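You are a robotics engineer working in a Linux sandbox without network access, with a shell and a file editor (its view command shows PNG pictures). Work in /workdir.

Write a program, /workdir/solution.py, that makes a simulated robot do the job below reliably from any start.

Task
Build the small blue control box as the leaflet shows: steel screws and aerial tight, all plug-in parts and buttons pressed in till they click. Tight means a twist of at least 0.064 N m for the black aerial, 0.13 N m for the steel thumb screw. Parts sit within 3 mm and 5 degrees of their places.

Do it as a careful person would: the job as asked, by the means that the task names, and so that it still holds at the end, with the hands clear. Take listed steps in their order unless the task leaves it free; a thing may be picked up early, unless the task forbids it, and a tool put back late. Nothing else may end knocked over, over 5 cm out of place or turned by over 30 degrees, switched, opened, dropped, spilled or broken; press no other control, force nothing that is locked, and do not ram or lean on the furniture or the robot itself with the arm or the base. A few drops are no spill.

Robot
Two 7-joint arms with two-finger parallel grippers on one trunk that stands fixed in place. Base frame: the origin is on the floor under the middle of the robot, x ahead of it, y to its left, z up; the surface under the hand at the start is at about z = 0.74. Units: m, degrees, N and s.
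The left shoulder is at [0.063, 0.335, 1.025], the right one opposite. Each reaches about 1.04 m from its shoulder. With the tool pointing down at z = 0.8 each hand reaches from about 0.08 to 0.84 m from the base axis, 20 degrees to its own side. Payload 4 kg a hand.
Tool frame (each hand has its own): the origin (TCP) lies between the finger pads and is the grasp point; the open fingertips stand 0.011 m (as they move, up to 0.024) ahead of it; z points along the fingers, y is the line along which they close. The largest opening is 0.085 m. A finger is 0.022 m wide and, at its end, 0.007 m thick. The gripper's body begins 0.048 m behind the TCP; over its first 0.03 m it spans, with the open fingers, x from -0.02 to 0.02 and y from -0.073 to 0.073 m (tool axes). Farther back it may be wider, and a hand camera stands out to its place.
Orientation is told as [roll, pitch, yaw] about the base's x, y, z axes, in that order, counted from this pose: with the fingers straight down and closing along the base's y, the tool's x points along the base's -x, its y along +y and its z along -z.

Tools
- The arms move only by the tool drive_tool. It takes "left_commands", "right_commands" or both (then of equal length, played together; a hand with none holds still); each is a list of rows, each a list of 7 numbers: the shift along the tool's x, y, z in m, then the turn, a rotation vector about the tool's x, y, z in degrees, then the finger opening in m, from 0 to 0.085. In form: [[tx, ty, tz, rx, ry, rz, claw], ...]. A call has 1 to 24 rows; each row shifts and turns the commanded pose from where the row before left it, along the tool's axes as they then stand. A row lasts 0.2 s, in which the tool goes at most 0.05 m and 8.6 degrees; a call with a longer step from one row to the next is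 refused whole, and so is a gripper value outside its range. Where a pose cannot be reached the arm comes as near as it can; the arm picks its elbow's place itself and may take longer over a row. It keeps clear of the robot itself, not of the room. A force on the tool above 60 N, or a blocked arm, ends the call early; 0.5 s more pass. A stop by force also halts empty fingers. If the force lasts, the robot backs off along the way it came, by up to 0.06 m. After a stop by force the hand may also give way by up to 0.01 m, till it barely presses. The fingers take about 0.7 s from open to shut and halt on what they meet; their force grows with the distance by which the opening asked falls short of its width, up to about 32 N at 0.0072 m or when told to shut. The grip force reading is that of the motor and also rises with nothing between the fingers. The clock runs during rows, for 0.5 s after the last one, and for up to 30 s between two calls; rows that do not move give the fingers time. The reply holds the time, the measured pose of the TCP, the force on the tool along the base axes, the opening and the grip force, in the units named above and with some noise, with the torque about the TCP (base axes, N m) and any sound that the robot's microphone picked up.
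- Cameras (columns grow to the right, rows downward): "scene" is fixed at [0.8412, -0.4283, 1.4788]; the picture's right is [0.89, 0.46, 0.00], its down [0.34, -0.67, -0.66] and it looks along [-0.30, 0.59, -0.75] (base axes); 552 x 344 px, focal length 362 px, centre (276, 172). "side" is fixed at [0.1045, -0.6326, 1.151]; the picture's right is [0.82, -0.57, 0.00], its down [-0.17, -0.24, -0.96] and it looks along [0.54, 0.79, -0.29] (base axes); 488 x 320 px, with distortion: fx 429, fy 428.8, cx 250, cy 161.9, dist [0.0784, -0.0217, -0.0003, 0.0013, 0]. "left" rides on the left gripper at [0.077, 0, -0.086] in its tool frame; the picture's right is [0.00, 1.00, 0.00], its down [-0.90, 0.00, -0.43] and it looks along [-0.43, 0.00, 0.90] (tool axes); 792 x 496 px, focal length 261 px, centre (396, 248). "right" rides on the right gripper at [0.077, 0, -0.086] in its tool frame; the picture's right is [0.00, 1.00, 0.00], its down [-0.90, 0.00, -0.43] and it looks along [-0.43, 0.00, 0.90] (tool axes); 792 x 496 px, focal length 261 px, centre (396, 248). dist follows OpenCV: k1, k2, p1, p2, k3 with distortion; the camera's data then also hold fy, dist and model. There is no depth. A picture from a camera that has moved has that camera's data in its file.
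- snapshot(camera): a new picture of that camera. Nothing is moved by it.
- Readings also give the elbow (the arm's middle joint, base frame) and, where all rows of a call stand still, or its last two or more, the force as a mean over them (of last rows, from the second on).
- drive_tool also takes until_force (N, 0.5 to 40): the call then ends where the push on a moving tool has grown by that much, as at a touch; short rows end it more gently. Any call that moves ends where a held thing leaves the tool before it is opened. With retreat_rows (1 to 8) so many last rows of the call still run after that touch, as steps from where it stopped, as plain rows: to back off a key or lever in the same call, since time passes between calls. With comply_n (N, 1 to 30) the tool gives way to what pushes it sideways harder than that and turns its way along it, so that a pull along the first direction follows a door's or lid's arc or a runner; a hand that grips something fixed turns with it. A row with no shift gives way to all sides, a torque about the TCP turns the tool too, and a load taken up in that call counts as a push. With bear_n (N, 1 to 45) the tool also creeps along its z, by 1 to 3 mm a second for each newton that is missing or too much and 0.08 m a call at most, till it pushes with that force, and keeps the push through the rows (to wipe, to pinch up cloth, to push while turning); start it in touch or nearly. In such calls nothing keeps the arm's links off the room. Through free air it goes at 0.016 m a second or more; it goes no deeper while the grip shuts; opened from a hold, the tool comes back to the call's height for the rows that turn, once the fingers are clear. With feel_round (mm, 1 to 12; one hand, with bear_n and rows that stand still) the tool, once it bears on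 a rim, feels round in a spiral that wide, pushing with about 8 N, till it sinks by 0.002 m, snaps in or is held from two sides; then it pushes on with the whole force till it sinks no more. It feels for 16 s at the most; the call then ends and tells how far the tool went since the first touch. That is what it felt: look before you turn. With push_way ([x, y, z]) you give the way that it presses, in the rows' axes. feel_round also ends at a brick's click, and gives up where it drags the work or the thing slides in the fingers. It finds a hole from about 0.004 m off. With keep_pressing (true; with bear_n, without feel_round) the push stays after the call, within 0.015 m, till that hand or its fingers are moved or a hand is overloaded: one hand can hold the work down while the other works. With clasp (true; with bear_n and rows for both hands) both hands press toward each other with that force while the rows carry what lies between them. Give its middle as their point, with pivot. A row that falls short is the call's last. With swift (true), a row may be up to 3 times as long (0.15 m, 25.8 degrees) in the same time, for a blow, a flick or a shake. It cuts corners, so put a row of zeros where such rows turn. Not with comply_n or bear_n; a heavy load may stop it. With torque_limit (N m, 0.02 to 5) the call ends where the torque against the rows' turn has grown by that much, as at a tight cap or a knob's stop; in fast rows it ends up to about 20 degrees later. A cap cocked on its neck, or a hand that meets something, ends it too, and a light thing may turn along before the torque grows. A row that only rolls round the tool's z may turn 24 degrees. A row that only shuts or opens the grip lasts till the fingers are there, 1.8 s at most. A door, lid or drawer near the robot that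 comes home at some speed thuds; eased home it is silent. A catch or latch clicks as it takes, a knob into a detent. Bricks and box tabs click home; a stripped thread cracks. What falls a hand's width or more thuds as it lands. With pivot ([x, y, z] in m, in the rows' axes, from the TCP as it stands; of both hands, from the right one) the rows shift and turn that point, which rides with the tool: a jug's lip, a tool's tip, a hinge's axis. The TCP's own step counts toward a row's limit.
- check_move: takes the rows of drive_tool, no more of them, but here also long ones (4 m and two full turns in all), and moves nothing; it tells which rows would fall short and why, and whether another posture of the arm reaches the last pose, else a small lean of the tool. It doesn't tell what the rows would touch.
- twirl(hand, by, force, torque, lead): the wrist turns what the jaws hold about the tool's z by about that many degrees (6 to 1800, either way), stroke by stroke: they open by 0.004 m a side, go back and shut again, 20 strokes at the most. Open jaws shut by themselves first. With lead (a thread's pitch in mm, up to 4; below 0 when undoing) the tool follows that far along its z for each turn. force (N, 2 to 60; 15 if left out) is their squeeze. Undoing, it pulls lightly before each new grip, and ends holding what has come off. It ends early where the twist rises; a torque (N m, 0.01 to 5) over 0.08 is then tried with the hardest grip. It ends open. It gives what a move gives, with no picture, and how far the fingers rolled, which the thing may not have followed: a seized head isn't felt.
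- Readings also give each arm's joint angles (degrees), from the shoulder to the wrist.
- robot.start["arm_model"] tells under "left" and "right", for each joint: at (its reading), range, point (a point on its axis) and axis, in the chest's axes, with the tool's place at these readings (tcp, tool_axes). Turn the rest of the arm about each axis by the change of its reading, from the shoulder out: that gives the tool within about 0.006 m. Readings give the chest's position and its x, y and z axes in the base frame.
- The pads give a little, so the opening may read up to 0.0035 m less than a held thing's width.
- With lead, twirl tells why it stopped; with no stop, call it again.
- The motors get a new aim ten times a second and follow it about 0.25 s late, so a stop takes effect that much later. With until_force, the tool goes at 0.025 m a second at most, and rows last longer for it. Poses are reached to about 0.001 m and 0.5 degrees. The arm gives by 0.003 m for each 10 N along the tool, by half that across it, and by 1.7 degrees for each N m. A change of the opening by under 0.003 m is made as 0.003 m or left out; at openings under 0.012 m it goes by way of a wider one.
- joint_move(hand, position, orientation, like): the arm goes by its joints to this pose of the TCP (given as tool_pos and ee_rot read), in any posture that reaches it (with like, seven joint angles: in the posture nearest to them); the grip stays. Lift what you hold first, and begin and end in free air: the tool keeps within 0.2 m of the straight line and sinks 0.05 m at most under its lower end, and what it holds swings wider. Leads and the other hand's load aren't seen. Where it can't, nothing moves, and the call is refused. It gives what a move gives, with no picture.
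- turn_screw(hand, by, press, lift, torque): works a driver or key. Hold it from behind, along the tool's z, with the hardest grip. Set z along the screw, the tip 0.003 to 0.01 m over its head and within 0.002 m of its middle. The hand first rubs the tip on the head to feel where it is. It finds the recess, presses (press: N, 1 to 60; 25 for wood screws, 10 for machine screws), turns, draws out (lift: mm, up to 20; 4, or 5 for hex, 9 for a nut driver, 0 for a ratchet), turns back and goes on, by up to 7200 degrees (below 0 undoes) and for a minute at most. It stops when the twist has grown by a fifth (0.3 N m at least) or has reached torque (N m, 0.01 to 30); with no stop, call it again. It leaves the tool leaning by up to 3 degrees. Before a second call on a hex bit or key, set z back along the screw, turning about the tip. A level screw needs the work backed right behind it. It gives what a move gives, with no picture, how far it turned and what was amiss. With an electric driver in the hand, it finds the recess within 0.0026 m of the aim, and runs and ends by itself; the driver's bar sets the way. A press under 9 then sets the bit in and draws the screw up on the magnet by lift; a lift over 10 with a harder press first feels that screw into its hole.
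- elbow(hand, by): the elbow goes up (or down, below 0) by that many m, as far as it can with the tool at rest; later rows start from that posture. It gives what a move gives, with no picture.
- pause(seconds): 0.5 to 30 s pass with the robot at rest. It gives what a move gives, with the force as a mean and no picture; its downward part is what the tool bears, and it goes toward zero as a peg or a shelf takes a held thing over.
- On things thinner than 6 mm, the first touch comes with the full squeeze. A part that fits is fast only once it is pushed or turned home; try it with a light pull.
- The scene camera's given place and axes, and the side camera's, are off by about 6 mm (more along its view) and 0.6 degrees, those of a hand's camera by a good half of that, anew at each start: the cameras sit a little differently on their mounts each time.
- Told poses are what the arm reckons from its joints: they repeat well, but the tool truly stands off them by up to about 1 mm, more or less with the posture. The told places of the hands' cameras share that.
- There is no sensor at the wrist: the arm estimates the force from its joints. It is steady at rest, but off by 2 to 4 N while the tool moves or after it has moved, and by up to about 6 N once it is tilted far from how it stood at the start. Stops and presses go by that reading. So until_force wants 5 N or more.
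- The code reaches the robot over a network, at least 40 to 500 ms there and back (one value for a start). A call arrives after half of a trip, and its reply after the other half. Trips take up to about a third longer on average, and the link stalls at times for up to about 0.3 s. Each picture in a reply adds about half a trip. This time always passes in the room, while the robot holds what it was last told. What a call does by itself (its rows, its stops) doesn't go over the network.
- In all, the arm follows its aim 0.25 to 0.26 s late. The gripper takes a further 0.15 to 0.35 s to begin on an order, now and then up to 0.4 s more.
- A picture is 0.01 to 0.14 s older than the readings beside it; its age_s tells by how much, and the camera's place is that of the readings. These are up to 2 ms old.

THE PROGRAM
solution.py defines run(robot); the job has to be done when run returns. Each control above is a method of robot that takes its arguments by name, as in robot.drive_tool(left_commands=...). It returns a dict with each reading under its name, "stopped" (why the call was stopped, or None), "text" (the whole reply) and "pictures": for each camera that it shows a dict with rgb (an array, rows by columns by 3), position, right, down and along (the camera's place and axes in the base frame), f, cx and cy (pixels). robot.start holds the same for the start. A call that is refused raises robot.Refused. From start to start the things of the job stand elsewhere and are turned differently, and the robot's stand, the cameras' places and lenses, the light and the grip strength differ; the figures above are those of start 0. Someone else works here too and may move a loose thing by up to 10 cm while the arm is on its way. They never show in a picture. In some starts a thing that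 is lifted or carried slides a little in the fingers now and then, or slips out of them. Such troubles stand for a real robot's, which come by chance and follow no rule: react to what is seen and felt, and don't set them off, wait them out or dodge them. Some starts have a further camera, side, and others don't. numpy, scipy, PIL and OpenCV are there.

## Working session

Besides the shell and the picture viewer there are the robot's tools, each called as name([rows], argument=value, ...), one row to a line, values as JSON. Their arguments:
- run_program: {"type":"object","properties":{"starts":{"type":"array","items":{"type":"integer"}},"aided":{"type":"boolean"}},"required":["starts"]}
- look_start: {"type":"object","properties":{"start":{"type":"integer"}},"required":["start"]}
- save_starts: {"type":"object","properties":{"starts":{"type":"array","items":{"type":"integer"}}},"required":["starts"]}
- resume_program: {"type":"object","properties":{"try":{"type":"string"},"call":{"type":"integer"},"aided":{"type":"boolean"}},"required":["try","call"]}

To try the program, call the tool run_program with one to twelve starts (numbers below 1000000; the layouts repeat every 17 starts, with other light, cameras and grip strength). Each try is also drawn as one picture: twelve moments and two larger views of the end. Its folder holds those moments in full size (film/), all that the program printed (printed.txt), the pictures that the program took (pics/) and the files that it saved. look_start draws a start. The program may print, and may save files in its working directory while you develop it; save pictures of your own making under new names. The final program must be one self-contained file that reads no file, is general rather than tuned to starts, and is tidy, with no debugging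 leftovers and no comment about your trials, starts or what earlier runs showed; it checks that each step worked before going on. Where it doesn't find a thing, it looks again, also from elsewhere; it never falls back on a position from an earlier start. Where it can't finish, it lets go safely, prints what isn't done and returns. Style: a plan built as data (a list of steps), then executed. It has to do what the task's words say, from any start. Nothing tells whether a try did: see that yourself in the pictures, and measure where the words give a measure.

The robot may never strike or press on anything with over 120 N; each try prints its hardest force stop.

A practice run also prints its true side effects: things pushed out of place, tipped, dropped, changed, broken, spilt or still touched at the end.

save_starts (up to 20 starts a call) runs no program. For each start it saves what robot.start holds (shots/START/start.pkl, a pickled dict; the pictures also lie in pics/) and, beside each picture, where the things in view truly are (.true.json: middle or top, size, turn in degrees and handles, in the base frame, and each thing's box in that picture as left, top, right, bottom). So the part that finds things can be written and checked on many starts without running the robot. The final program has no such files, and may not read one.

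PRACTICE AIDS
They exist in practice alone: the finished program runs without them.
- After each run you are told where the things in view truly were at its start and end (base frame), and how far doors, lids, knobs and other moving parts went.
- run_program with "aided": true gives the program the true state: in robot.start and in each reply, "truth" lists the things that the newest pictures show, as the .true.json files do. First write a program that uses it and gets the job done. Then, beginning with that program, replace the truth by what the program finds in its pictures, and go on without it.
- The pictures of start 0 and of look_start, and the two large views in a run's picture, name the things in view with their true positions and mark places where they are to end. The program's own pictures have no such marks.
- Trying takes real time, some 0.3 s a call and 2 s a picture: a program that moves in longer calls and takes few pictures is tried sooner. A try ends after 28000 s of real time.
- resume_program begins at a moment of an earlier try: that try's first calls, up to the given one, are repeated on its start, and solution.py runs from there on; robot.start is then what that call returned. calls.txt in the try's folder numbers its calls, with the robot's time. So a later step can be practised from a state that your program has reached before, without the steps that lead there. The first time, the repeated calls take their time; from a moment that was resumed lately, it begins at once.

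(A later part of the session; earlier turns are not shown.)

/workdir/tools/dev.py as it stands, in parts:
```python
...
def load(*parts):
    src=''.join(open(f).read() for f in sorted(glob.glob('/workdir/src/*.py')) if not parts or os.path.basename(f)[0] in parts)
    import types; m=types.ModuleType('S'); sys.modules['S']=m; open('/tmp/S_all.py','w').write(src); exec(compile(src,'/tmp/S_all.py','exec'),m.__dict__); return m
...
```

```bash
cd /workdir && ls -la . src tools data && cat src/a_base.py src/b_shapes.py src/k_kin.py
```

```text
.:
total 60
drwxr-xr-x 11 agent agent 4096 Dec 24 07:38 .
drwxr-xr-x 22 root  root  4096 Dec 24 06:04 ..
drwxr-xr-x  2 agent agent 4096 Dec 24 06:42 __pycache__
drwxr-xr-x  2 agent agent 4096 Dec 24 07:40 data
-rw-r--r--  1 agent agent 4849 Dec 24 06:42 lib.py
-rw-r--r--  1 agent agent 1255 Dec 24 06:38 phys.py
drwxr-xr-x  2 agent agent 4096 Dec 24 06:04 pics
drwxr-xr-x 35 agent agent 4096 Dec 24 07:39 runs
drwxr-xr-x 59 agent agent 4096 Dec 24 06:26 shots
-rw-r--r--  1 agent agent 1314 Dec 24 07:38 solution.py
drwxr-xr-x  2 agent agent 4096 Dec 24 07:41 src
drwxr-xr-x  3 agent agent 4096 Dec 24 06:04 start0
drwxr-xr-x  2 agent agent 4096 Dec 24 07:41 tools
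drwxr-xr-x  2 agent agent 4096 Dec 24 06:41 view

data:
total 83132
drwxr-xr-x  2 agent agent    4096 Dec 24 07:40 .
drwxr-xr-x 11 agent agent    4096 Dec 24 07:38 ..
-rw-r--r--  1 agent agent 9455923 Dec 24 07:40 s13.pkl
-rw-r--r--  1 agent agent 9455918 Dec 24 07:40 s18.pkl
-rw-r--r--  1 agent agent 9455895 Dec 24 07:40 s19.pkl
-rw-r--r--  1 agent agent 9455920 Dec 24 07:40 s20.pkl
-rw-r--r--  1 agent agent 9455905 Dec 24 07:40 s21.pkl
-rw-r--r--  1 agent agent 9455926 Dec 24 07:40 s22.pkl
-rw-r--r--  1 agent agent 9455925 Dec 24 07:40 s23.pkl
-rw-r--r--  1 agent agent 9455933 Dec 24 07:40 s24.pkl
-rw-r--r--  1 agent agent 9455929 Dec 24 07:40 s25.pkl

src:
total 28
drwxr-xr-x  2 agent agent  4096 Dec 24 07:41 .
drwxr-xr-x 11 agent agent  4096 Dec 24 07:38 ..
-rw-r--r--  1 agent agent  1736 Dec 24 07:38 a_base.py
-rw-r--r--  1 agent agent 10541 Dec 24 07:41 b_shapes.py
-rw-r--r--  1 agent agent  3428 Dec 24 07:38 k_kin.py

tools:
total 72
drwxr-xr-x  2 agent agent 4096 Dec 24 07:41 .
drwxr-xr-x 11 agent agent 4096 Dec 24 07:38 ..
-rw-r--r--  1 agent agent  176 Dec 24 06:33 D0.npy
-rw-r--r--  1 agent agent 2118 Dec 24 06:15 ba.py
-rw-r--r--  1 agent agent  991 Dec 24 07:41 dev.py
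-rw-r--r--  1 agent agent 4870 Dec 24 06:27 fingers.py
-rw-r--r--  1 agent agent  656 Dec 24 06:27 fingersE.npy
-rw-r--r--  1 agent agent  656 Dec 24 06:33 fingersE2.npy
-rw-r--r--  1 agent agent 6624 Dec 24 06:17 geo.py
-rw-r--r--  1 agent agent 2586 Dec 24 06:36 m1.py
-rw-r--r--  1 agent agent 1270 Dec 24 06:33 m2.py
-rw-r--r--  1 agent agent 2808 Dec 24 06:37 m3.py
-rw-r--r--  1 agent agent  945 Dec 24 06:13 mont.py
-rw-r--r--  1 agent agent 1404 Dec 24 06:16 ortho.py
-rw-r--r--  1 agent agent  670 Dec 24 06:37 t.py
-rw-r--r--  1 agent agent  902 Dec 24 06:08 tab.py
"""Build the blue control box as its leaflet shows.

Lengths are millimetres and angles degrees; poses are 4 x 4 matrices in the base frame.
Things are found and measured by matching small solid models to the hand cameras' pictures.
"""
from dataclasses import dataclass, field
from itertools import product

import cv2
import numpy as np
from scipy import ndimage
from scipy.spatial.transform import Rotation


class Trouble(Exception):
    """An action did not come out as it should."""


# ---------------------------------------------------------------- poses

X, Y, Z = np.eye(3)
DOWN = np.diag([-1.0, 1.0, -1.0, 1.0])


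def shift(*offset):
    pose = np.eye(4)
    pose[:3, 3] = np.hstack(offset)
    return pose


def turn(axis, degrees=1.0):
    pose = np.eye(4)
    pose[:3, :3] = cv2.Rodrigues(np.radians(np.multiply(axis, float(degrees))))[0]
    return pose


def twist(six):
    """The pose made by three shifts and a rotation vector."""
    return shift(six[:3]) @ turn(six[3:])


def inverse(pose):
    return np.linalg.inv(pose)


def place(pose, points):
    return points @ pose[:3, :3].T + pose[:3, 3]


def unit(vectors):
    return vectors / (np.linalg.norm(vectors, axis=-1, keepdims=True) + 1e-9)


def angle(a, b):
    return np.degrees(np.arccos(np.clip(unit(a) @ unit(b), -1, 1)))


def rotation(pose):
    return Rotation.from_matrix(pose[:3, :3]).as_rotvec(degrees=True)


def heading(pose):
    return np.degrees(np.arctan2(pose[1, 0], pose[0, 0]))


def distance(a, b):
    return np.linalg.norm(a[:3, 3] - b[:3, 3])


def hand_pose(x, y, z, yaw, lean=0.0):
    """Fingers down at this yaw, leaning about the line along which they close."""
    return shift(x, y, z) @ turn(Z, yaw) @ DOWN @ turn(Y, lean)


# ---------------------------------------------------------------- solid models

def spread(low, high, pitch):
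    count = max(1, round((high - low) / pitch))
    return low + (np.arange(count) + 0.5) * (high - low) / count


class Brick:
    """An upright block. Without height it is a flat mark; with a wall it is an open frame."""

    def __init__(self, x, y, bottom, top, length, width, colour, wall=0.0):
        self.low = np.array([x - length / 2, y - width / 2, bottom])
        self.high = np.array([x + length / 2, y + width / 2, top])
        self.colour, self.wall, self.flat = colour, wall, top == bottom
        self.blocks = [] if self.flat else [(self.low, self.high)]
        if wall:
            self.blocks = [block for side in wall * np.eye(3)[:2] for block in (
                (self.low, np.where(side, self.low + side, self.high)),
                (np.where(side, self.high - side, self.low), self.high))]

    def edges(self, pitch):
        inset = self.wall * (X + Y)
        frames = [(self.low, self.high)]
        if self.wall:
            frames.append((np.where(Z, self.high, self.low + inset), self.high - inset))
        for (low, high), axis in product(frames, range(3)):
            if high[axis] - low[axis] > 3:
                spans = [spread(low[k], high[k], pitch) if k == axis else sorted({low[k], high[k]}) for k in range(3)]
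                points = np.array(list(product(*spans)))
                yield points, np.tile(np.eye(3)[axis], (len(points), 1))

    def faces(self, pitch):
        for (low, high), axis, sign in product(self.blocks or [(self.low, self.high)], range(3), (-1, 1)):
            if np.delete(high - low, axis).min() > 1.9 and (sign > 0 or not self.flat):
                spans = [[high[k] if sign > 0 else low[k]] if k == axis else spread(low[k], high[k], pitch)
                         for k in range(3)]
                points = np.array(list(product(*spans)))
                yield points, np.tile(sign * np.eye(3)[axis], (len(points), 1))


class Drum:
    """An upright cylinder or cone. Without height it is a flat mark."""

    def __init__(self, x, y, bottom, top, radius, colour, top_radius=None):
        self.centre = np.array([x, y, 0.0])
        self.bottom, self.top, self.colour, self.flat = bottom, top, colour, top == bottom
        self.radius, self.top_radius = radius, top_radius or radius
        self.low = self.centre + [-radius, -radius, bottom]
        self.high = self.centre + [radius, radius, top]

    @staticmethod
    def spokes(radius, pitch, least):
        turns = np.linspace(0, 2 * np.pi, max(least, round(2 * np.pi * radius / pitch)), endpoint=False)
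        return np.column_stack([np.cos(turns), np.sin(turns), 0 * turns])

    def edges(self, pitch):
        for z, radius in {(self.bottom, self.radius), (self.top, self.top_radius)}:
            spokes = self.spokes(radius, pitch, 10)
            yield self.centre + z * Z + radius * spokes, np.cross(Z, spokes)

    def flanks(self, eye, pitch):
        """The two lines that bound the side as seen from the eye."""
        away = eye - self.centre
        taper = (self.top_radius - self.radius) / (self.top - self.bottom)
        half = np.arccos(np.clip((self.radius + taper * (eye[2] - self.bottom)) / np.hypot(*away[:2]), -1, 1))
        for side in np.arctan2(away[1], away[0]) + np.array([-half, half]):
            spoke = np.array([np.cos(side), np.sin(side), 0])
            line = Z + taper * spoke
            rises = spread(0, self.top - self.bottom, pitch)[:, None]
            yield self.centre + self.bottom * Z + self.radius * spoke + rises * line, np.tile(unit(line), (len(rises), 1))

    def faces(self, pitch):
        for z, radius, sign in [(self.top, self.top_radius, 1)] + [(self.bottom, self.radius, -1)] * (not self.flat):
            points = np.vstack([r * self.spokes(r, pitch, 3) for r in spread(0, radius, pitch)])
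            yield self.centre + z * Z + points, np.tile(sign * Z, (len(points), 1))
        if self.top - self.bottom > 1.9:
            for z in spread(self.bottom, self.top, pitch):
                radius = np.interp(z, [self.bottom, self.top], [self.radius, self.top_radius])
                spokes = self.spokes(radius, pitch, 6)
                yield self.centre + z * Z + radius * spokes, spokes


class Shape:
    """A rigid thing made of bricks and drums: its edges, its coloured skin, its bulk."""

    def __init__(self, pitch, *pieces):
        self.pitch = pitch
        self.low = np.min([piece.low for piece in pieces], 0)
        self.high = np.max([piece.high for piece in pieces], 0)
        self.middle = (self.low + self.high) / 2
        self.size = np.linalg.norm(self.high - self.middle)
        self.drums = [piece for piece in pieces if isinstance(piece, Drum) and not piece.flat]
        self.blocks = np.array([block for piece in pieces for block in getattr(piece, 'blocks', [])]).reshape(-1, 2, 3)
        self.rods = np.array([(*d.centre[:2], d.bottom, d.top, d.radius, d.top_radius) for d in self.drums]).reshape(-1, 6)
        points, tangents = map(np.vstack, zip(*[edge for piece in pieces for edge in piece.edges(pitch)]))
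        outside = self.gap_to(points) > -0.1
        self.edge_points, self.tangents = points[outside], tangents[outside]
        skin = []
        for index, piece in enumerate(pieces):
            for points, normals in piece.faces(1.25 * pitch):
                bare = self.gap_to(points + 0.3 * normals) > 0
                for mark in [later for later in pieces[index + 1:] if later.flat]:
                    bare &= np.any((points < mark.low - 0.1) | (points > mark.high + 0.1), 1)
                skin += [(point, normal, piece.colour) for point, normal in zip(points[bare], normals[bare])]
        self.skin, self.normals, self.colours = map(np.array, zip(*skin))

    def gap_to(self, points):
        """Distance of each point from the bulk; below zero inside it."""
        points = points[:, None]
        beyond = np.maximum(self.blocks[:, 0] - points, points - self.blocks[:, 1])
        x, y, bottom, top, radius, top_radius = self.rods.T
        z = points[..., 2]
        radii = radius + (top_radius - radius) * np.clip((z - bottom) / (top - bottom), 0, 1)
        around = np.stack([np.hypot(points[..., 0] - x, points[..., 1] - y) - radii, np.maximum(bottom - z, z - top)], -1)
        return np.hstack([np.linalg.norm(np.maximum(d, 0), axis=-1) + np.minimum(d.max(-1), 0)
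                          for d in (beyond, around)]).min(1)

    def hides(self, points, eye, skin=0.15):
        """Which points the bulk hides from the eye; a skin below zero swells the bulk."""
        rays = (eye - points)[:, None] + 1e-7
        points = points[:, None]
        near = (self.blocks[:, 0] + skin - points) / rays
        far = (self.blocks[:, 1] - skin - points) / rays
        hidden = np.any(np.maximum(np.minimum(near, far).max(-1), 0) < np.minimum(np.maximum(near, far).min(-1), 1), 1)
        offset = points[..., :2] - self.rods[:, :2]
        a, b = np.sum(rays[..., :2] ** 2, -1), np.sum(offset * rays[..., :2], -1)
        root = np.sqrt(np.maximum(b * b - a * (np.sum(offset ** 2, -1) - (self.rods[:, 4:].min(1) - skin) ** 2), 0))
        near = (self.rods[:, 2] + skin - points[..., 2]) / rays[..., 2]
        far = (self.rods[:, 3] - skin - points[..., 2]) / rays[..., 2]
        enter = np.maximum(np.maximum((-b - root) / a, np.minimum(near, far)), 0)
        leave = np.minimum(np.minimum((-b + root) / a, np.maximum(near, far)), 1)
        return hidden | np.any(enter < leave, 1)

    def outline(self, eye):
        """Points and directions of the edges seen from the eye."""
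        lines = [(self.edge_points, self.tangents)]
        lines += [flank for drum in self.drums if drum.top - drum.bottom > 3 for flank in drum.flanks(eye, self.pitch)]
        points, tangents = map(np.vstack, zip(*lines))
        seen = ~self.hides(points, eye)
        return points[seen], tangents[seen]


def button(colour):
    return Shape(3, Drum(0, 0, 0, 15, 11, colour))


CORNERS = [(69, 44), (-69, -44)]
PINS = [(-35, -29), (-35, 29), (35, -29)]
STEMS = {'green': (-32, -28), 'white': (12, -28), 'black': (56, -28)}
MARKER = ['1101', '0110', '1000', '0101']

BOX = Shape(8, Brick(0, 0, 0, 44, 160, 110, 'blue', wall=3), Brick(0, 0, 3, 6, 156, 106, 'blue'),
            Brick(-52, 6, 6, 13, 28.6, 56.6, 'any', wall=2.5),
            *[Drum(x, y, 6, 44, 7.4, 'blue') for x, y in CORNERS],
            *[Drum(x, y, 44, 44, 4.7, 'any') for x, y in CORNERS],
            *[Drum(16 + x, y - 4, 6, 12, 4.2, 'blue') for x, y in PINS + [(35, 29)]],
            *[Drum(16 + x, y - 4, 12, 19, 2, 'any') for x, y in PINS])
BOARD = Shape(4, Brick(0, 0, 0, 1.6, 82, 70, 'green'), Brick(-3, -2, 1.6, 19.6, 16, 20, 'steel'),
              Brick(25, -8, 1.6, 11, 22.6, 28.6, 'black', wall=2), Brick(25, -8, 1.6, 1.6, 18, 24, 'black'),
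              Brick(-3, 25, 1.6, 11, 38, 12.7, 'white', wall=2), Brick(-3, 25, 1.6, 1.6, 34, 8, 'any'),
              *[Drum(x, y, 1.6, 1.6, 2.6, 'any') for x, y in PINS])
LID = Shape(6, Brick(0, 0, 6, 10, 160, 110, 'blue'), Brick(0, 0, 0, 6, 120, 102, 'blue'),
            Drum(-4, 18, 10, 24, 19, 'yellow'), Drum(-4, 18, 24, 31, 4.8, 'red'),
            *[Drum(x, y, 10, 14, 13, 'white') for x, y in STEMS.values()],
            *[Drum(x, y, 14, 21, 4.8, colour) for colour, (x, y) in STEMS.items()],
            Brick(37, 16, 10, 15, 32.6, 32.6, 'blue', wall=2.5),
            Drum(-60, 36, 10, 12.5, 7, 'any'), Drum(-60, 36, 12.5, 20, 2, 'any'),
            *[Drum(x, y, 10, 10, 2.9, 'any') for x, y in CORNERS])
RELAY = Shape(3, Brick(0, 0, 0, 26, 16, 22, 'orange'))
CARD = Shape(3, Brick(0, 0, 0, 27, 32, 6, 'purple'))
BATTERY = Shape(4, Brick(0, -16.5, 0, 28, 22, 17, 'yellow'), Brick(0, 16.5, 0, 28, 22, 17, 'yellow'),
                Brick(0, 0, 0, 28, 22, 16, 'black'))
SCREW = Shape(2.5, Drum(0, 0, 0, 9, 2.5, 'steel'), Drum(0, 0, 9, 14, 5.5, 'steel'), Drum(0, 0, 14, 25, 9, 'steel'))
TILE = Shape(3, Brick(0, 0, 0, 15, 26, 26, 'white'), Brick(0, 0, 15, 15, 20, 20, 'any'))
MUSHROOM = Shape(4, Drum(0, 0, 0, 15.7, 10.5, 'red'), Drum(0, 0, 15.7, 24, 19, 'red'))
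AERIAL = Shape(3, Drum(0, 0, 0, 14, 7.5, 'black'), Drum(0, 0, 14, 73, 6.8, 'black', top_radius=4.5))
HOLDER = Shape(8, Brick(0, 0, 0, 14, 150, 72, 'grey'), Drum(-55, 22, 14, 14, 3, 'any'), Drum(0, 22, 14, 14, 3, 'any'))
REST = Shape(4, Brick(-25, 0, 0, 12, 8, 70, 'grey'), Brick(25, 0, 0, 12, 8, 70, 'grey'),
             Brick(0, 0, 0, 3.5, 42, 12, 'grey'))


# ---------------------------------------------------------------- arms

class Chain:
    """Kinematics of one arm, for many postures at a time."""

    def __init__(self, start, side):
        model = start['arm_model'][side]
        chest = shift(1000 * np.array(start['chest position']))
        chest[:3, :3] = np.transpose(start['chest axes'])
        tool = shift(1000 * np.array(model['tcp']))
        tool[:3, :3] = Rotation.from_matrix(np.transpose(model['tool_axes'])).as_matrix()
        self.tool = chest @ tool
        self.zero = np.array(model['at'])
        self.limits = np.array(model['range'])
        self.points = place(chest, 1000 * np.array(model['point']))
        self.axes = unit(np.array(model['axis'])) @ chest[:3, :3].T
        self.shoulder = self.points[1]
        self.hand_length = np.linalg.norm(self.tool[:3, 3] - self.points[5])
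        self.reach = np.linalg.norm(np.diff(self.points[[1, 3, 5]], axis=0), axis=1).sum()

    def forward(self, postures):
        """Tool poses, joint places and joint axes."""
        frame = np.tile(np.eye(4), (len(postures), 1, 1))
        points, axes = [], []
        for change, point, axis in zip(np.radians(postures - self.zero).T, self.points, self.axes):
            points.append(frame[:, :3, :3] @ point + frame[:, :3, 3])
            axes.append(frame[:, :3, :3] @ axis)
            cross = np.cross(np.eye(3), axis)
            spin = np.sin(change)[:, None, None] * cross + (1 - np.cos(change))[:, None, None] * (cross @ cross)
            step = np.tile(np.eye(4), (len(postures), 1, 1))
            step[:, :3, :3] += spin
            step[:, :3, 3] = -spin @ point
            frame = frame @ step
        return frame @ self.tool, np.stack(points, 1), np.stack(axes, 1)

    def solve(self, poses, swivel=0.0):
        """Elbow-up postures for the poses, and which of them keep well within the joints' ranges."""
        poses = np.asarray(poses)
        wrist = poses[:, :3, 3] - self.hand_length * poses[:, :3, 2] - self.shoulder
        q = np.tile([0.0, 45.0, swivel, 70.0, 0.0, 65.0, 0.0], (len(poses), 1))
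        q[:, 0] = np.degrees(np.arctan2(wrist[:, 1], wrist[:, 0])) * self.axes[0, 2]
        now, _, axes = self.forward(q)
        q[:, 6] = np.degrees(np.arctan2(np.sum(np.cross(now[:, :3, 0], poses[:, :3, 0]) * axes[:, 6], 1),
                                        np.sum(now[:, :3, 0] * poses[:, :3, 0], 1)))
        free = [0, 1, 3, 4, 5, 6]
        for _ in range(16):
            now, points, axes = self.forward(q)
            spin = Rotation.from_matrix(poses[:, :3, :3] @ now[:, :3, :3].transpose(0, 2, 1)).as_rotvec()
            error = np.hstack([(poses - now)[:, :3, 3] / 1000, spin])
            solved = np.abs(error).max(1) < 3e-4
            if solved.all():
                break
            rates = np.concatenate([np.cross(axes, now[:, None, :3, 3] - points) / 1000, axes], 2)[:, free]
            step = np.linalg.solve(rates @ rates.transpose(0, 2, 1) + 1e-5 * np.eye(6), rates @ error[..., None])
            step = np.degrees(step[..., 0])
            q[:, free] += step * np.minimum(1, 20 / (np.abs(step).max(1, keepdims=True) + 1e-9))
            q[:, 3] = np.maximum(q[:, 3], self.limits[3, 0])
        q[:, 6] = (q[:, 6] + 180) % 360 - 180
        margin = np.array([5, 5, 5, 14, 5, 5, 7])
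        return q, solved & np.all((q > self.limits[:, 0] + margin) & (q < self.limits[:, 1] - margin), 1)
```

```bash
cd /workdir && cat tools/dev.py tools/fingers.py tools/geo.py tools/mont.py; cat solution.py
```

```text
import sys,pickle,glob,os,time,json
def load(*parts):
    src=''.join(open(f).read() for f in sorted(glob.glob('/workdir/src/*.py')) if not parts or os.path.basename(f)[0] in parts)
    import types; m=types.ModuleType('S'); sys.modules['S']=m; open('/tmp/S_all.py','w').write(src); exec(compile(src,'/tmp/S_all.py','exec'),m.__dict__); return m
import numpy as np
np.set_printoptions(suppress=True,precision=2,linewidth=200)
NAMES={'blue control box':'box','circuit board':'board','blue box lid':'lid','orange relay':'relay','radio card':'card','battery pack':'battery','steel thumb screw':'screw','marker tile':'tile','green run button':'green','white home button':'white','black grip button':'black','red stop mushroom':'mushroom','black aerial':'aerial','board rest':'rest','small parts holder':'holder'}
def true_pose(S,x):
    n=NAMES[x['name']];c=np.array(x['centre'])*1e3;T=S.shift(c[0],c[1],x['foot_top_z'][0]*1e3)@S.turn(S.Z,x['yaw'])
    if n=='holder': T[2,3]=740
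    return n,T
import sys,pickle,numpy as np,cv2
from scipy.optimize import least_squares
from scipy.sparse import lil_matrix
from scipy.spatial.transform import Rotation as Rot
RC=np.array([[0,1,0],[-.9026,0,-.4305],[-.4305,0,.9026]]).T; TC=np.array([76.8,0,-86.2]); F=261.;C=np.array([395.5,247.5])
def cam(d): return RC@Rot.from_rotvec(np.radians(d[3:])).as_matrix(),TC+RC@d[:3]
def proj(P,d):
    R,t=cam(d);Q=(P-t)@R;return Q[...,:2]/Q[...,2:]*F+C
def back(uv,d,ax,val):
    R,t=cam(d);r=R@np.r_[(np.array(uv)-C)/F,1];return t+r*(val-t[ax])/r[ax]
d0=np.array([-.66,1.54,-6,.02,-.19,-.2])
# ordered so that the dark side is on the right-hand (image) side when walking a->b
L=[((291,286),(304,286),0,11),((306.5,290),(309.7,316),1,-42.6),((307,327),(285,381),0,-11),((108,412.5),(41,488),0,13.5),((138,378.5),(108,412.5),0,13.5),
((237.5,488),(223,424),0,19.5),((275,390),(299,438),0,19.5),((204,430),(175,488),0,-13.5),((189,368.3),(210,362.7),0,6.5),((342,411.5),(365,411.5),0,-10),((371,412.3),(393,419),0,-10),((241,342),(254,323),0,6.5)]
L[3]=((41,488),(138,378.5),0,13.5); del L[4]
E0=np.array([[back(a,d0,ax,v),back(b,d0,ax,v)] for a,b,ax,v in L])
def samples(E):
    t=np.linspace(0,1,10)[None,:,None];P=E[:,:1]+t*(E[:,1:]-E[:,:1]);T=np.broadcast_to(E[:,1:]-E[:,:1],P.shape);m=np.array([1,-1,1])
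    return np.r_[P.reshape(-1,3),(P*m).reshape(-1,3)],np.r_[T.reshape(-1,3),-(T*m).reshape(-1,3)]
def normals(P,T,d):
    uv=proj(P,d);t=proj(P+T*.01,d)-uv;t/=np.linalg.norm(t,axis=1)[:,None];return uv,np.c_[t[:,1],-t[:,0]]  # outward
def search(img,uv,n,k):
    s=np.arange(-k-1,k+1.01,.25);tg=np.c_[-n[:,1],n[:,0]];pr=0
    for o in(-1,0,1):
        q=(uv+tg*o)[:,None]+n[:,None]*s[None,:,None];pr=pr+cv2.remap(img,q[...,0].astype('f'),q[...,1].astype('f'),cv2.INTER_CUBIC,borderMode=cv2.BORDER_REPLICATE)/3
    g=pr[:,4:]-pr[:,:-4];s=s[2:-2];i=np.argmax(g*np.exp(-.5*(s/k)**2),1).clip(1,len(s)-2);r=np.arange(len(g))
    for _ in range(3): i=(i+np.argmax([g[r,i-1],g[r,i],g[r,i+1]],0)-1).clip(1,len(s)-2)
    a,b,c=g[r,i-1],g[r,i],g[r,i+1]
    return s[i]+.25*np.clip(.5*(a-c)/(a-2*b+c-1e-9),-1,1),b
def gray(rgb): return cv2.GaussianBlur(rgb.astype('f').max(2),(0,0),.5)
def one(img,E,d=None):
    P,T=samples(E)
    if d is None:
        lg=cv2.GaussianBlur(np.log(img+10),(0,0),2);gx=cv2.Sobel(lg,-1,1,0)/8;gy=cv2.Sobel(lg,-1,0,1)/8;uv,n=normals(P,T,np.zeros(6))
        G=np.stack(np.meshgrid(np.arange(-8,8.1,.8),np.arange(-8,8.1,.8),np.arange(-12,12.1,1.5)),-1).reshape(-1,3)
        Q=((P-TC)@RC)[None]-G[:,None];u=(Q[...,:2]/Q[...,2:]*F+C).astype('f')
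        sc=np.clip(cv2.remap(gx,u[...,0],u[...,1],1)*n[:,0]+cv2.remap(gy,u[...,0],u[...,1],1)*n[:,1],-.08,.12).mean(1);d=np.r_[G[sc.argmax()],0,0,0]
        ks=(6,4,2,2)
    else: ks=(2,2)
    for k in ks:
        uv,n=normals(P,T,d);o,g=search(img,uv,n,k);ok=(g>6)&(uv[:,1]<492);tg=uv+n*o[:,None]
        d=least_squares(lambda d:np.r_[((proj(P,d)-tg)*n).sum(1)[ok],d/[3,3,5,.4,.4,.4]*.3],d,loss='cauchy',f_scale=k/6).x
    return d,(ok,tg,n)
if __name__=='__main__':
    I=[gray(pickle.load(open(f'shots/{s}/start.pkl','rb'))['pictures'][h]['rgb']) for s in range(57) for h in('left','right')]
    E=E0.copy();D=[None]*len(I)
    for it in range(4):
        r=[one(i,E,d if it!=1 else None) for i,d in zip(I,D)];D=np.array([a for a,b in r]);O=[b for a,b in r];ne=E.size
        U=(E0[:,1]-E0[:,0]);U/=np.linalg.norm(U,axis=1)[:,None]
        def f(x):
            E=x[:ne].reshape(E0.shape);P,T=samples(E);D=x[ne:].reshape(-1,6);out=[]
            for d,(ok,tg,n) in zip(D,O):
                e=((proj(P,d)-tg)*n).sum(1)*ok/.3;out.append(np.r_[np.sign(e)*np.sqrt(np.log1p(e*e))*.5,d/[2,2,3,.25,.25,.25]])
            return np.r_[np.concatenate(out),((E-E0)/5).ravel(),(((E-E0)*U[:,None]).sum(2)).ravel()]
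        m=len(samples(E)[0])+6;x=np.r_[E.ravel(),D.ravel()]
        for _ in range(6):
            r0=f(x);J=np.zeros((len(r0),len(x)),'f')
            for j in range(ne): y=x.copy();y[j]+=1e-4;J[:,j]=(f(y)-r0)/1e-4
            for j in range(6):
                y=x.copy();y[ne+j::6]+=1e-4;c=(f(y)-r0)/1e-4
                for i in range(len(I)): J[i*m:(i+1)*m,ne+6*i+j]=c[i*m:(i+1)*m]
            from scipy.sparse import csr_matrix
            J=csr_matrix(J).astype('d');dx=np.linalg.solve((J.T@J).toarray(),-J.T@r0)
            for a in(1,.5,.25,.1):
                if (f(x+a*dx)**2).sum()<(r0**2).sum(): x=x+a*dx;break
        E=x[:ne].reshape(E0.shape);D=x[ne:].reshape(-1,6);P,T=samples(E)
        res=np.array([np.where(ok,((proj(P,d)-tg)*n).sum(1),np.nan) for d,(ok,tg,n) in zip(D,O)])
        print(it,D.mean(0).round(2),D.std(0).round(2),np.nanmedian(abs(res)),np.nanmedian(abs(res),1).max());sys.stdout.flush()
    print(E.reshape(-1,6).round(2));print(np.nanmedian(abs(res).reshape(len(I),2,-1,10),(0,1,3)).round(2));print(D[:6].round(2));print(abs(D).max(0));np.save('tools/fingersE.npy',E)
"""measuring tool: parametric edge models (mm) fitted to several views"""
import sys,pickle,numpy as np,cv2
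from scipy.optimize import least_squares
from scipy.spatial.transform import Rotation as Rot
sys.path.insert(0,'/workdir/tools')
from ba import pose,camR
class M:
    def __init__(s): s.P=[];s.T=[];s.boxes=[];s.cyls=[];s.sil=[]
    def line(s,a,b,n=10):
        a=np.array(a,float);b=np.array(b,float);t=(np.arange(n)+.5)/n*.9+.05
        s.P.append(a+t[:,None]*(b-a));s.T.append(np.tile((b-a)/np.linalg.norm(b-a),(n,1)))
    def rect(s,x,y,z,sx,sy,n=10):
        c=[(x+i*sx/2,y+j*sy/2,z) for i,j in((-1,-1),(1,-1),(1,1),(-1,1))]
        for i in range(4): s.line(c[i],c[(i+1)%4],n)
    def brick(s,x,y,z0,z1,sx,sy,n=10,vert=True,bottom=True,solid=True):
        s.rect(x,y,z1,sx,sy,n)
        if bottom: s.rect(x,y,z0,sx,sy,n)
        if vert:
            for i in(-1,1):
                for j in(-1,1): s.line((x+i*sx/2,y+j*sy/2,z0),(x+i*sx/2,y+j*sy/2,z1),max(3,n//2))
        if solid: s.boxes.append(((x-sx/2,y-sy/2,z0),(x+sx/2,y+sy/2,z1)))
    def tub(s,x,y,z0,z1,sx,sy,w,zf=None,n=10,vert=True,bottom=True):
        s.brick(x,y,z0,z1,sx,sy,n,vert,bottom,False); s.rect(x,y,z1,sx-2*w,sy-2*w,n)
        for i in(-1,1):
            s.boxes.append(((x+i*(sx-w)/2-w/2,y-sy/2,z0),(x+i*(sx-w)/2+w/2,y+sy/2,z1)))
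            s.boxes.append(((x-sx/2,y+i*(sy-w)/2-w/2,z0),(x+sx/2,y+i*(sy-w)/2+w/2,z1)))
    def circle(s,x,y,z,r,n=20):
        a=np.arange(n)*2*np.pi/n
        s.P.append(np.c_[x+r*np.cos(a),y+r*np.sin(a),a*0+z]);s.T.append(np.c_[-np.sin(a),np.cos(a),a*0])
    def drum(s,x,y,z0,z1,r,r1=None,n=20,bottom=True,top=True):
        r1=r if r1 is None else r1
        if top: s.circle(x,y,z1,r1,n)
        if bottom: s.circle(x,y,z0,r,n)
        s.cyls.append((x,y,z0,z1,min(r,r1)));s.sil.append((x,y,z0,z1,r,r1))
    def pts(s,eye):
        P=list(s.P);T=list(s.T)
        for x,y,z0,z1,r,r1 in s.sil:
            d=eye[:2]-[x,y];a=np.arctan2(d[1],d[0]);rr=r+(r1-r)*(eye[2]-z0)/(z1-z0);b=np.arccos(np.clip(rr/np.linalg.norm(d),-1,1))
            for g in(a-b,a+b):
                A=np.array([x+r*np.cos(g),y+r*np.sin(g),z0]);B=np.array([x+r1*np.cos(g),y+r1*np.sin(g),z1]);t=np.linspace(.15,.85,5)
                P.append(A+t[:,None]*(B-A));T.append(np.tile((B-A)/np.linalg.norm(B-A),(5,1)))
        return np.vstack(P),np.vstack(T)
    def visible(s,P,eye,e=0.15):
        D=eye-P;D=np.where(abs(D)<1e-9,1e-9,D);ok=np.ones(len(P),bool)
        for lo,hi in s.boxes:
            a=(np.array(lo)+e-P)/D;b=(np.array(hi)-e-P)/D
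            ok&=~(np.maximum(np.minimum(a,b).max(1),0)<np.minimum(np.maximum(a,b).min(1),1))
        for x,y,z0,z1,r in s.cyls:
            q=P[:,:2]-[x,y];A=(D[:,:2]**2).sum(1);B=(q*D[:,:2]).sum(1);C=(q**2).sum(1)-(r-e)**2;dd=B*B-A*C;sq=np.sqrt(np.maximum(dd,0))
            a=(z0+e-P[:,2])/D[:,2];b=(z1-e-P[:,2])/D[:,2]
            ok&=~((dd>0)&(np.maximum(np.maximum((-B-sq)/A,np.minimum(a,b)),0)<np.minimum(np.minimum((-B+sq)/A,np.maximum(a,b)),1)))
        return ok
def proj(p,R,t,W):
    C=(W-t)@R; return C[:,:2]/C[:,2:]*p['f']+[p['cx']-.5,p['cy']-.5]
def search(img,uv,n,k):
    s=np.arange(-k-1,k+1.01,.25);tg=np.c_[-n[:,1],n[:,0]];pr=0
    for o in(-1,0,1):
        q=(uv+tg*o)[:,None]+n[:,None]*s[None,:,None]
        pr=pr+cv2.remap(img,q[...,0].astype('f'),q[...,1].astype('f'),cv2.INTER_CUBIC)/3
    g=np.linalg.norm(pr[:,4:]-pr[:,:-4],axis=2);s=s[2:-2]
    pk=np.zeros(g.shape,bool);pk[:,1:-1]=(g[:,1:-1]>=g[:,:-2])&(g[:,1:-1]>g[:,2:])
    i=np.argmax(pk*np.sqrt(g)*np.exp(-(s/k)**2),1).clip(1,len(s)-2);r=np.arange(len(g))
    a,b,c=g[r,i-1],g[r,i],g[r,i+1]
    return s[i]+.25*np.clip(.5*(a-c)/(a-2*b+c-1e-9),-1,1),np.where(pk[r,i],b,0)
def fit(build,par,views,D,place,fixed=(),ks=(5,3,2,1.5,1.5),out=None,mask=None,sig=(0.4,0.06),zoom=4,freeD=False):
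    """par: dict name->mm ; place: x,y,z (m), yaw; per view pose corrections are free with a prior"""
    par=dict(par,X=0.,Y=0.,Z=0.,A=0.); names=[k for k in par if k not in fixed]; n=len(names)
    x=np.r_[[par[k] for k in names],np.zeros(6*len(views)+6)]
    imgs=[cv2.GaussianBlur(v['rgb'].astype('f'),(0,0),.5) for v in views]
    def state(x):
        q=dict(par,**dict(zip(names,x[:n])));m=build(type('q',(),q));Ro=Rot.from_euler('z',place[3]+q['A'],degrees=True).as_matrix();to=np.array(place[:3])*1e3+[q['X'],q['Y'],q['Z']]
        cams=[]
        for i,v in enumerate(views):
            e=x[n+6*i:n+6*i+6]+x[-6:];R,t=pose(v,(D[i] if isinstance(D,list) else D)+np.r_[e[:3]*1e-3,np.radians(e[3:])]);cams.append((Ro.T@R,Ro.T@(t*1e3-to)))
        return m,cams,q
    for k in ks:
        m,cams,q=state(x);obs=[]
        for v,img,(R,t) in zip(views,imgs,cams):
            P,T=m.pts(t);uv=proj(v,R,t,P);tg=proj(v,R,t,P+T*.1)-uv;tg/=np.linalg.norm(tg,axis=1)[:,None];nn=np.c_[-tg[:,1],tg[:,0]]
            ok=m.visible(P,t)&(uv>8).all(1)&(uv[:,0]<784)&(uv[:,1]<488)
            if mask is not None: ok&=~mask[uv[:,1].astype(int).clip(0,495),uv[:,0].astype(int).clip(0,791)]
            d,g=search(img,uv,nn,k);vis=ok.copy();ok&=g>5
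            obs.append((ok,(uv+nn*d[:,None])[ok],nn[ok],np.minimum(g[ok]/20,1),uv[vis]))
        def f(x):
            m,cams,q=state(x);r=[]
            for v,(R,t),(ok,uv,nn,w,_) in zip(views,cams,obs):
                e=((proj(v,R,t,m.pts(t)[0][ok])-uv)*nn).sum(1)/(k/4); r.append(w*np.sign(e)*np.sqrt(np.log1p(e*e)))
            r.append((x[n:-6].reshape(-1,6)/np.repeat(sig,3)).ravel()*2); r.append(x[-6:]/np.repeat([3,.4],3)*(1 if freeD else 1e4))
            r.append((x[:n]-[par[k] for k in names])/5)
            return np.concatenate(r)
        res=least_squares(f,x,max_nfev=8);x=res.x
    sd=np.sqrt(np.diag(np.linalg.pinv(res.jac.T@res.jac)));m,cams,q=state(x)
    print(' '.join(f'{k}={v:.2f}({s:.2f})' for k,v,s in zip(names,x,sd)))
    if freeD: print('dD',x[-6:].round(2),sd[-6:].round(2))
    if out:
        ims=[]
        for v,(R,t) in zip(views,cams):
            P,T=m.pts(t);uv=proj(v,R,t,P[m.visible(P,t)]);c=(uv.min(0)+uv.max(0))/2;S=500
            A=np.array([[zoom,0,S/2-c[0]*zoom],[0,zoom,S/2-c[1]*zoom]]);im=cv2.warpAffine(np.ascontiguousarray(v['rgb'][:,:,::-1]),A,(S,S),flags=cv2.INTER_CUBIC)
            im=(255*(im/255.)**.8).astype(np.uint8)
            for u in uv@A[:,:2].T+A[:,2]: cv2.circle(im,(int(u[0]*8),int(u[1]*8)),8,(0,0,255),-1,cv2.LINE_AA,3)
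            ims.append(im)
        cv2.imwrite(out,np.hstack(ims[:3]))
    return q,x[-6:]
GM=np.zeros((496,792),np.uint8)
cv2.fillPoly(GM,[np.array([(15,496),(150,355),(235,340),(283,280),(315,280),(315,400),(480,400),(480,280),(515,280),(560,340),(645,355),(780,496)])],1);GM=GM>0
import sys,pickle,numpy as np,cv2
# usage: mont.py out cols scale x0,y0,x1,y1 files...
out,cols,sc=sys.argv[1],int(sys.argv[2]),float(sys.argv[3]); x0,y0,x1,y1=map(int,sys.argv[4].split(','))
import os
ims=[]
for f in sys.argv[5:]:
    im=pickle.load(open(f,'rb'))['rgb'][:,:,::-1] if f.endswith('.pkl') else cv2.imread(f)
    im=im[y0:y1,x0:x1]
    g=float(os.environ.get('G',1))
    if g!=1: im=(255*(im/255.)**g).astype(np.uint8)
    if os.environ.get('ROT'): im=im[::-1,::-1]
    im=cv2.resize(np.ascontiguousarray(im),None,fx=sc,fy=sc,interpolation=cv2.INTER_CUBIC if sc>1 else cv2.INTER_AREA)
    cv2.putText(im,'/'.join(f.split('/')[-3::2])[:-4],(3,12),0,0.4,(0,255,255),1)
    ims.append(im)
h=max(i.shape[0] for i in ims);w=max(i.shape[1] for i in ims)
W=np.zeros((h*((len(ims)+cols-1)//cols),w*cols,3),np.uint8)
for i,im in enumerate(ims): W[h*(i//cols):h*(i//cols)+im.shape[0],w*(i%cols):w*(i%cols)+im.shape[1]]=im
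cv2.imwrite(out,W)
import sys,pickle,os
exec(open('/workdir/src/a_base.py').read()+open('/workdir/src/k_kin.py').read())
def run(robot):
    out=[];truth={}
    def jm(side,T):
        q,ok=Chain(robot.start,side).solve([T])
        if not ok[0]: print('ik',side,T[:3,3],q)
        return robot.joint_move(hand=side,position=(T[:3,3]/1000).tolist(),orientation=Rotation.from_matrix((T@DOWN)[:3,:3]).as_euler('xyz',degrees=True).tolist(),like=q[0].tolist())
    def addt(o):
        t=o['truth']; t=t['things'] if isinstance(t,dict) else t
        for x in t: truth[x['name'],tuple(np.round(x['centre'],2)) if 'screw' in x['name'] or 'jaw' in x['name'] else 0]=x
    addt(robot.start)
    jm('right',hand_pose(300,-380,1000,180))
    for side,y,xs in(('left',220,1),('right',-100,-1)):
        for x,lean in((340,0),(470,0),(600,0),(690,20))[::-1]:
            jm(side,hand_pose(x,y,920,180,lean));r=robot.pause(seconds=.5);o=robot.snapshot(camera=side);addt(o)
            d=dict(o['pictures'][side]);d.update(side=side,tool=r[side+'_tool_pos'],rot=r[side+'_ee_rot'],gap=r[side+'_finger_gap'],truth=o['truth']);out.append(d)
        if side=='left': jm('left',hand_pose(250,270,1000,180))
    pickle.dump(dict(views=out,truth=list(truth.values()),start={k:v for k,v in robot.start.items() if k!='pictures'}),open('survey.pkl','wb'))
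```

```bash
cd /workdir && cat > /tmp/v.py <<'E'
import pickle,sys,cv2,numpy as np
d=pickle.load(open(f'/workdir/data/s{sys.argv[1]}.pkl','rb'))
ims=[v['rgb'][:,:,::-1] for v in d['views']]
idx=[0,1,2,4,5,6]
W=np.vstack([np.hstack([ims[i],ims[i+4]]) for i in (0,1,2)])
cv2.imwrite('/workdir/view/a.png',W)
for t in d['truth']: print(t['name'],t['centre'],t.get('yaw'),t.get('foot_top_z'),[k for k in t])  if t is d['truth'][0] else print(t['name'],t['centre'],t.get('yaw'),t.get('foot_top_z'))
print(d['views'][0].keys()); print({k:v for k,v in d['start'].items() if k not in('truth','arm_model','text')})
E
python3 /tmp/v.py 18
```

```text
blue control box [0.605, 0.06, 0.762] -90.0 [0.74, 0.784] ['name', 'centre', 'size', 'yaw', 'tilt', 'foot_top_z']
circuit board [0.529, 0.217, 0.762] 23.0 [0.752, 0.772]
blue box lid [0.426, 0.027, 0.756] -8.0 [0.74, 0.772]
orange relay [0.421, 0.245, 0.753] -136.0 [0.74, 0.766]
radio card [0.659, 0.277, 0.759] -93.0 [0.746, 0.773]
battery pack [0.793, 0.343, 0.754] -57.0 [0.74, 0.768]
steel thumb screw [0.733, -0.005, 0.752] 22.0 [0.74, 0.765]
steel thumb screw [0.756, 0.187, 0.752] 105.0 [0.74, 0.765]
marker tile [0.714, 0.061, 0.747] -78.0 [0.74, 0.755]
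green run button [0.728, 0.12, 0.747] 91.0 [0.74, 0.755]
white home button [0.687, -0.076, 0.747] -66.0 [0.74, 0.755]
black grip button [0.505, -0.151, 0.747] 5.0 [0.74, 0.755]
red stop mushroom [0.416, -0.114, 0.754] -26.0 [0.74, 0.768]
black aerial [0.696, 0.192, 0.791] -93.0 [0.754, 0.829]
board rest [0.5, 0.232, 0.746] -113.0 [0.74, 0.752]
brass pinion [0.525, -0.345, 0.75] -90.0 [0.74, 0.761]
small parts holder [0.678, 0.248, 0.751] -93.0 [0.74, 0.763]
marker plate [0.495, -0.502, 0.774] -90.0 [0.744, 0.804]
control box leaflet [0.886, 0.06, 0.873] -90.0 [0.74, 1.005]
toothed jaw [0.673, -0.358, 0.773] -94.0 [0.74, 0.806]
toothed jaw [0.601, -0.357, 0.773] -85.0 [0.74, 0.806]
dict_keys(['position', 'right', 'down', 'along', 'f', 'cx', 'cy', 'age_s', 'rgb', 'side', 'tool', 'rot', 'gap', 'truth'])
{'stopped': None, 't': 0.0, 'left_tool_pos': [0.4759, 0.262, 1.055], 'left_ee_rot': [0.0, -0.1, -0.2], 'left_force': [0.0, 0.0, 0.0], 'left_ft_torque': [0.0, 0.0, 0.0], 'left_finger_gap': 0.0853, 'left_finger_force': 0.2, 'left_joint angles': [-21.9, 21.2, -44.9, 85.2, 15.1, 79.7, 156.5], 'left_elbow': [0.1952, 0.3921, 1.4189], 'right_tool_pos': [0.5292, -0.123, 1.014], 'right_ee_rot': [0.2, -0.1, 0.1], 'right_force': [0.0, 0.0, 0.0], 'right_ft_torque': [0.0, 0.0, 0.0], 'right_finger_gap': 0.0853, 'right_finger_force': 0.1, 'right_joint angles': [2.3, 34.4, -39.1, 72.4, 21.1, 80.1, 140.2], 'right_elbow': [0.295, -0.3271, 1.374], 'chest position': [-0.0001, 0.0, 1.0247], 'chest axes': [[1.0, 0.0004, 0.0], [-0.0004, 1.0, 0.0], [0.0, 0.0, 1.0]]}
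```

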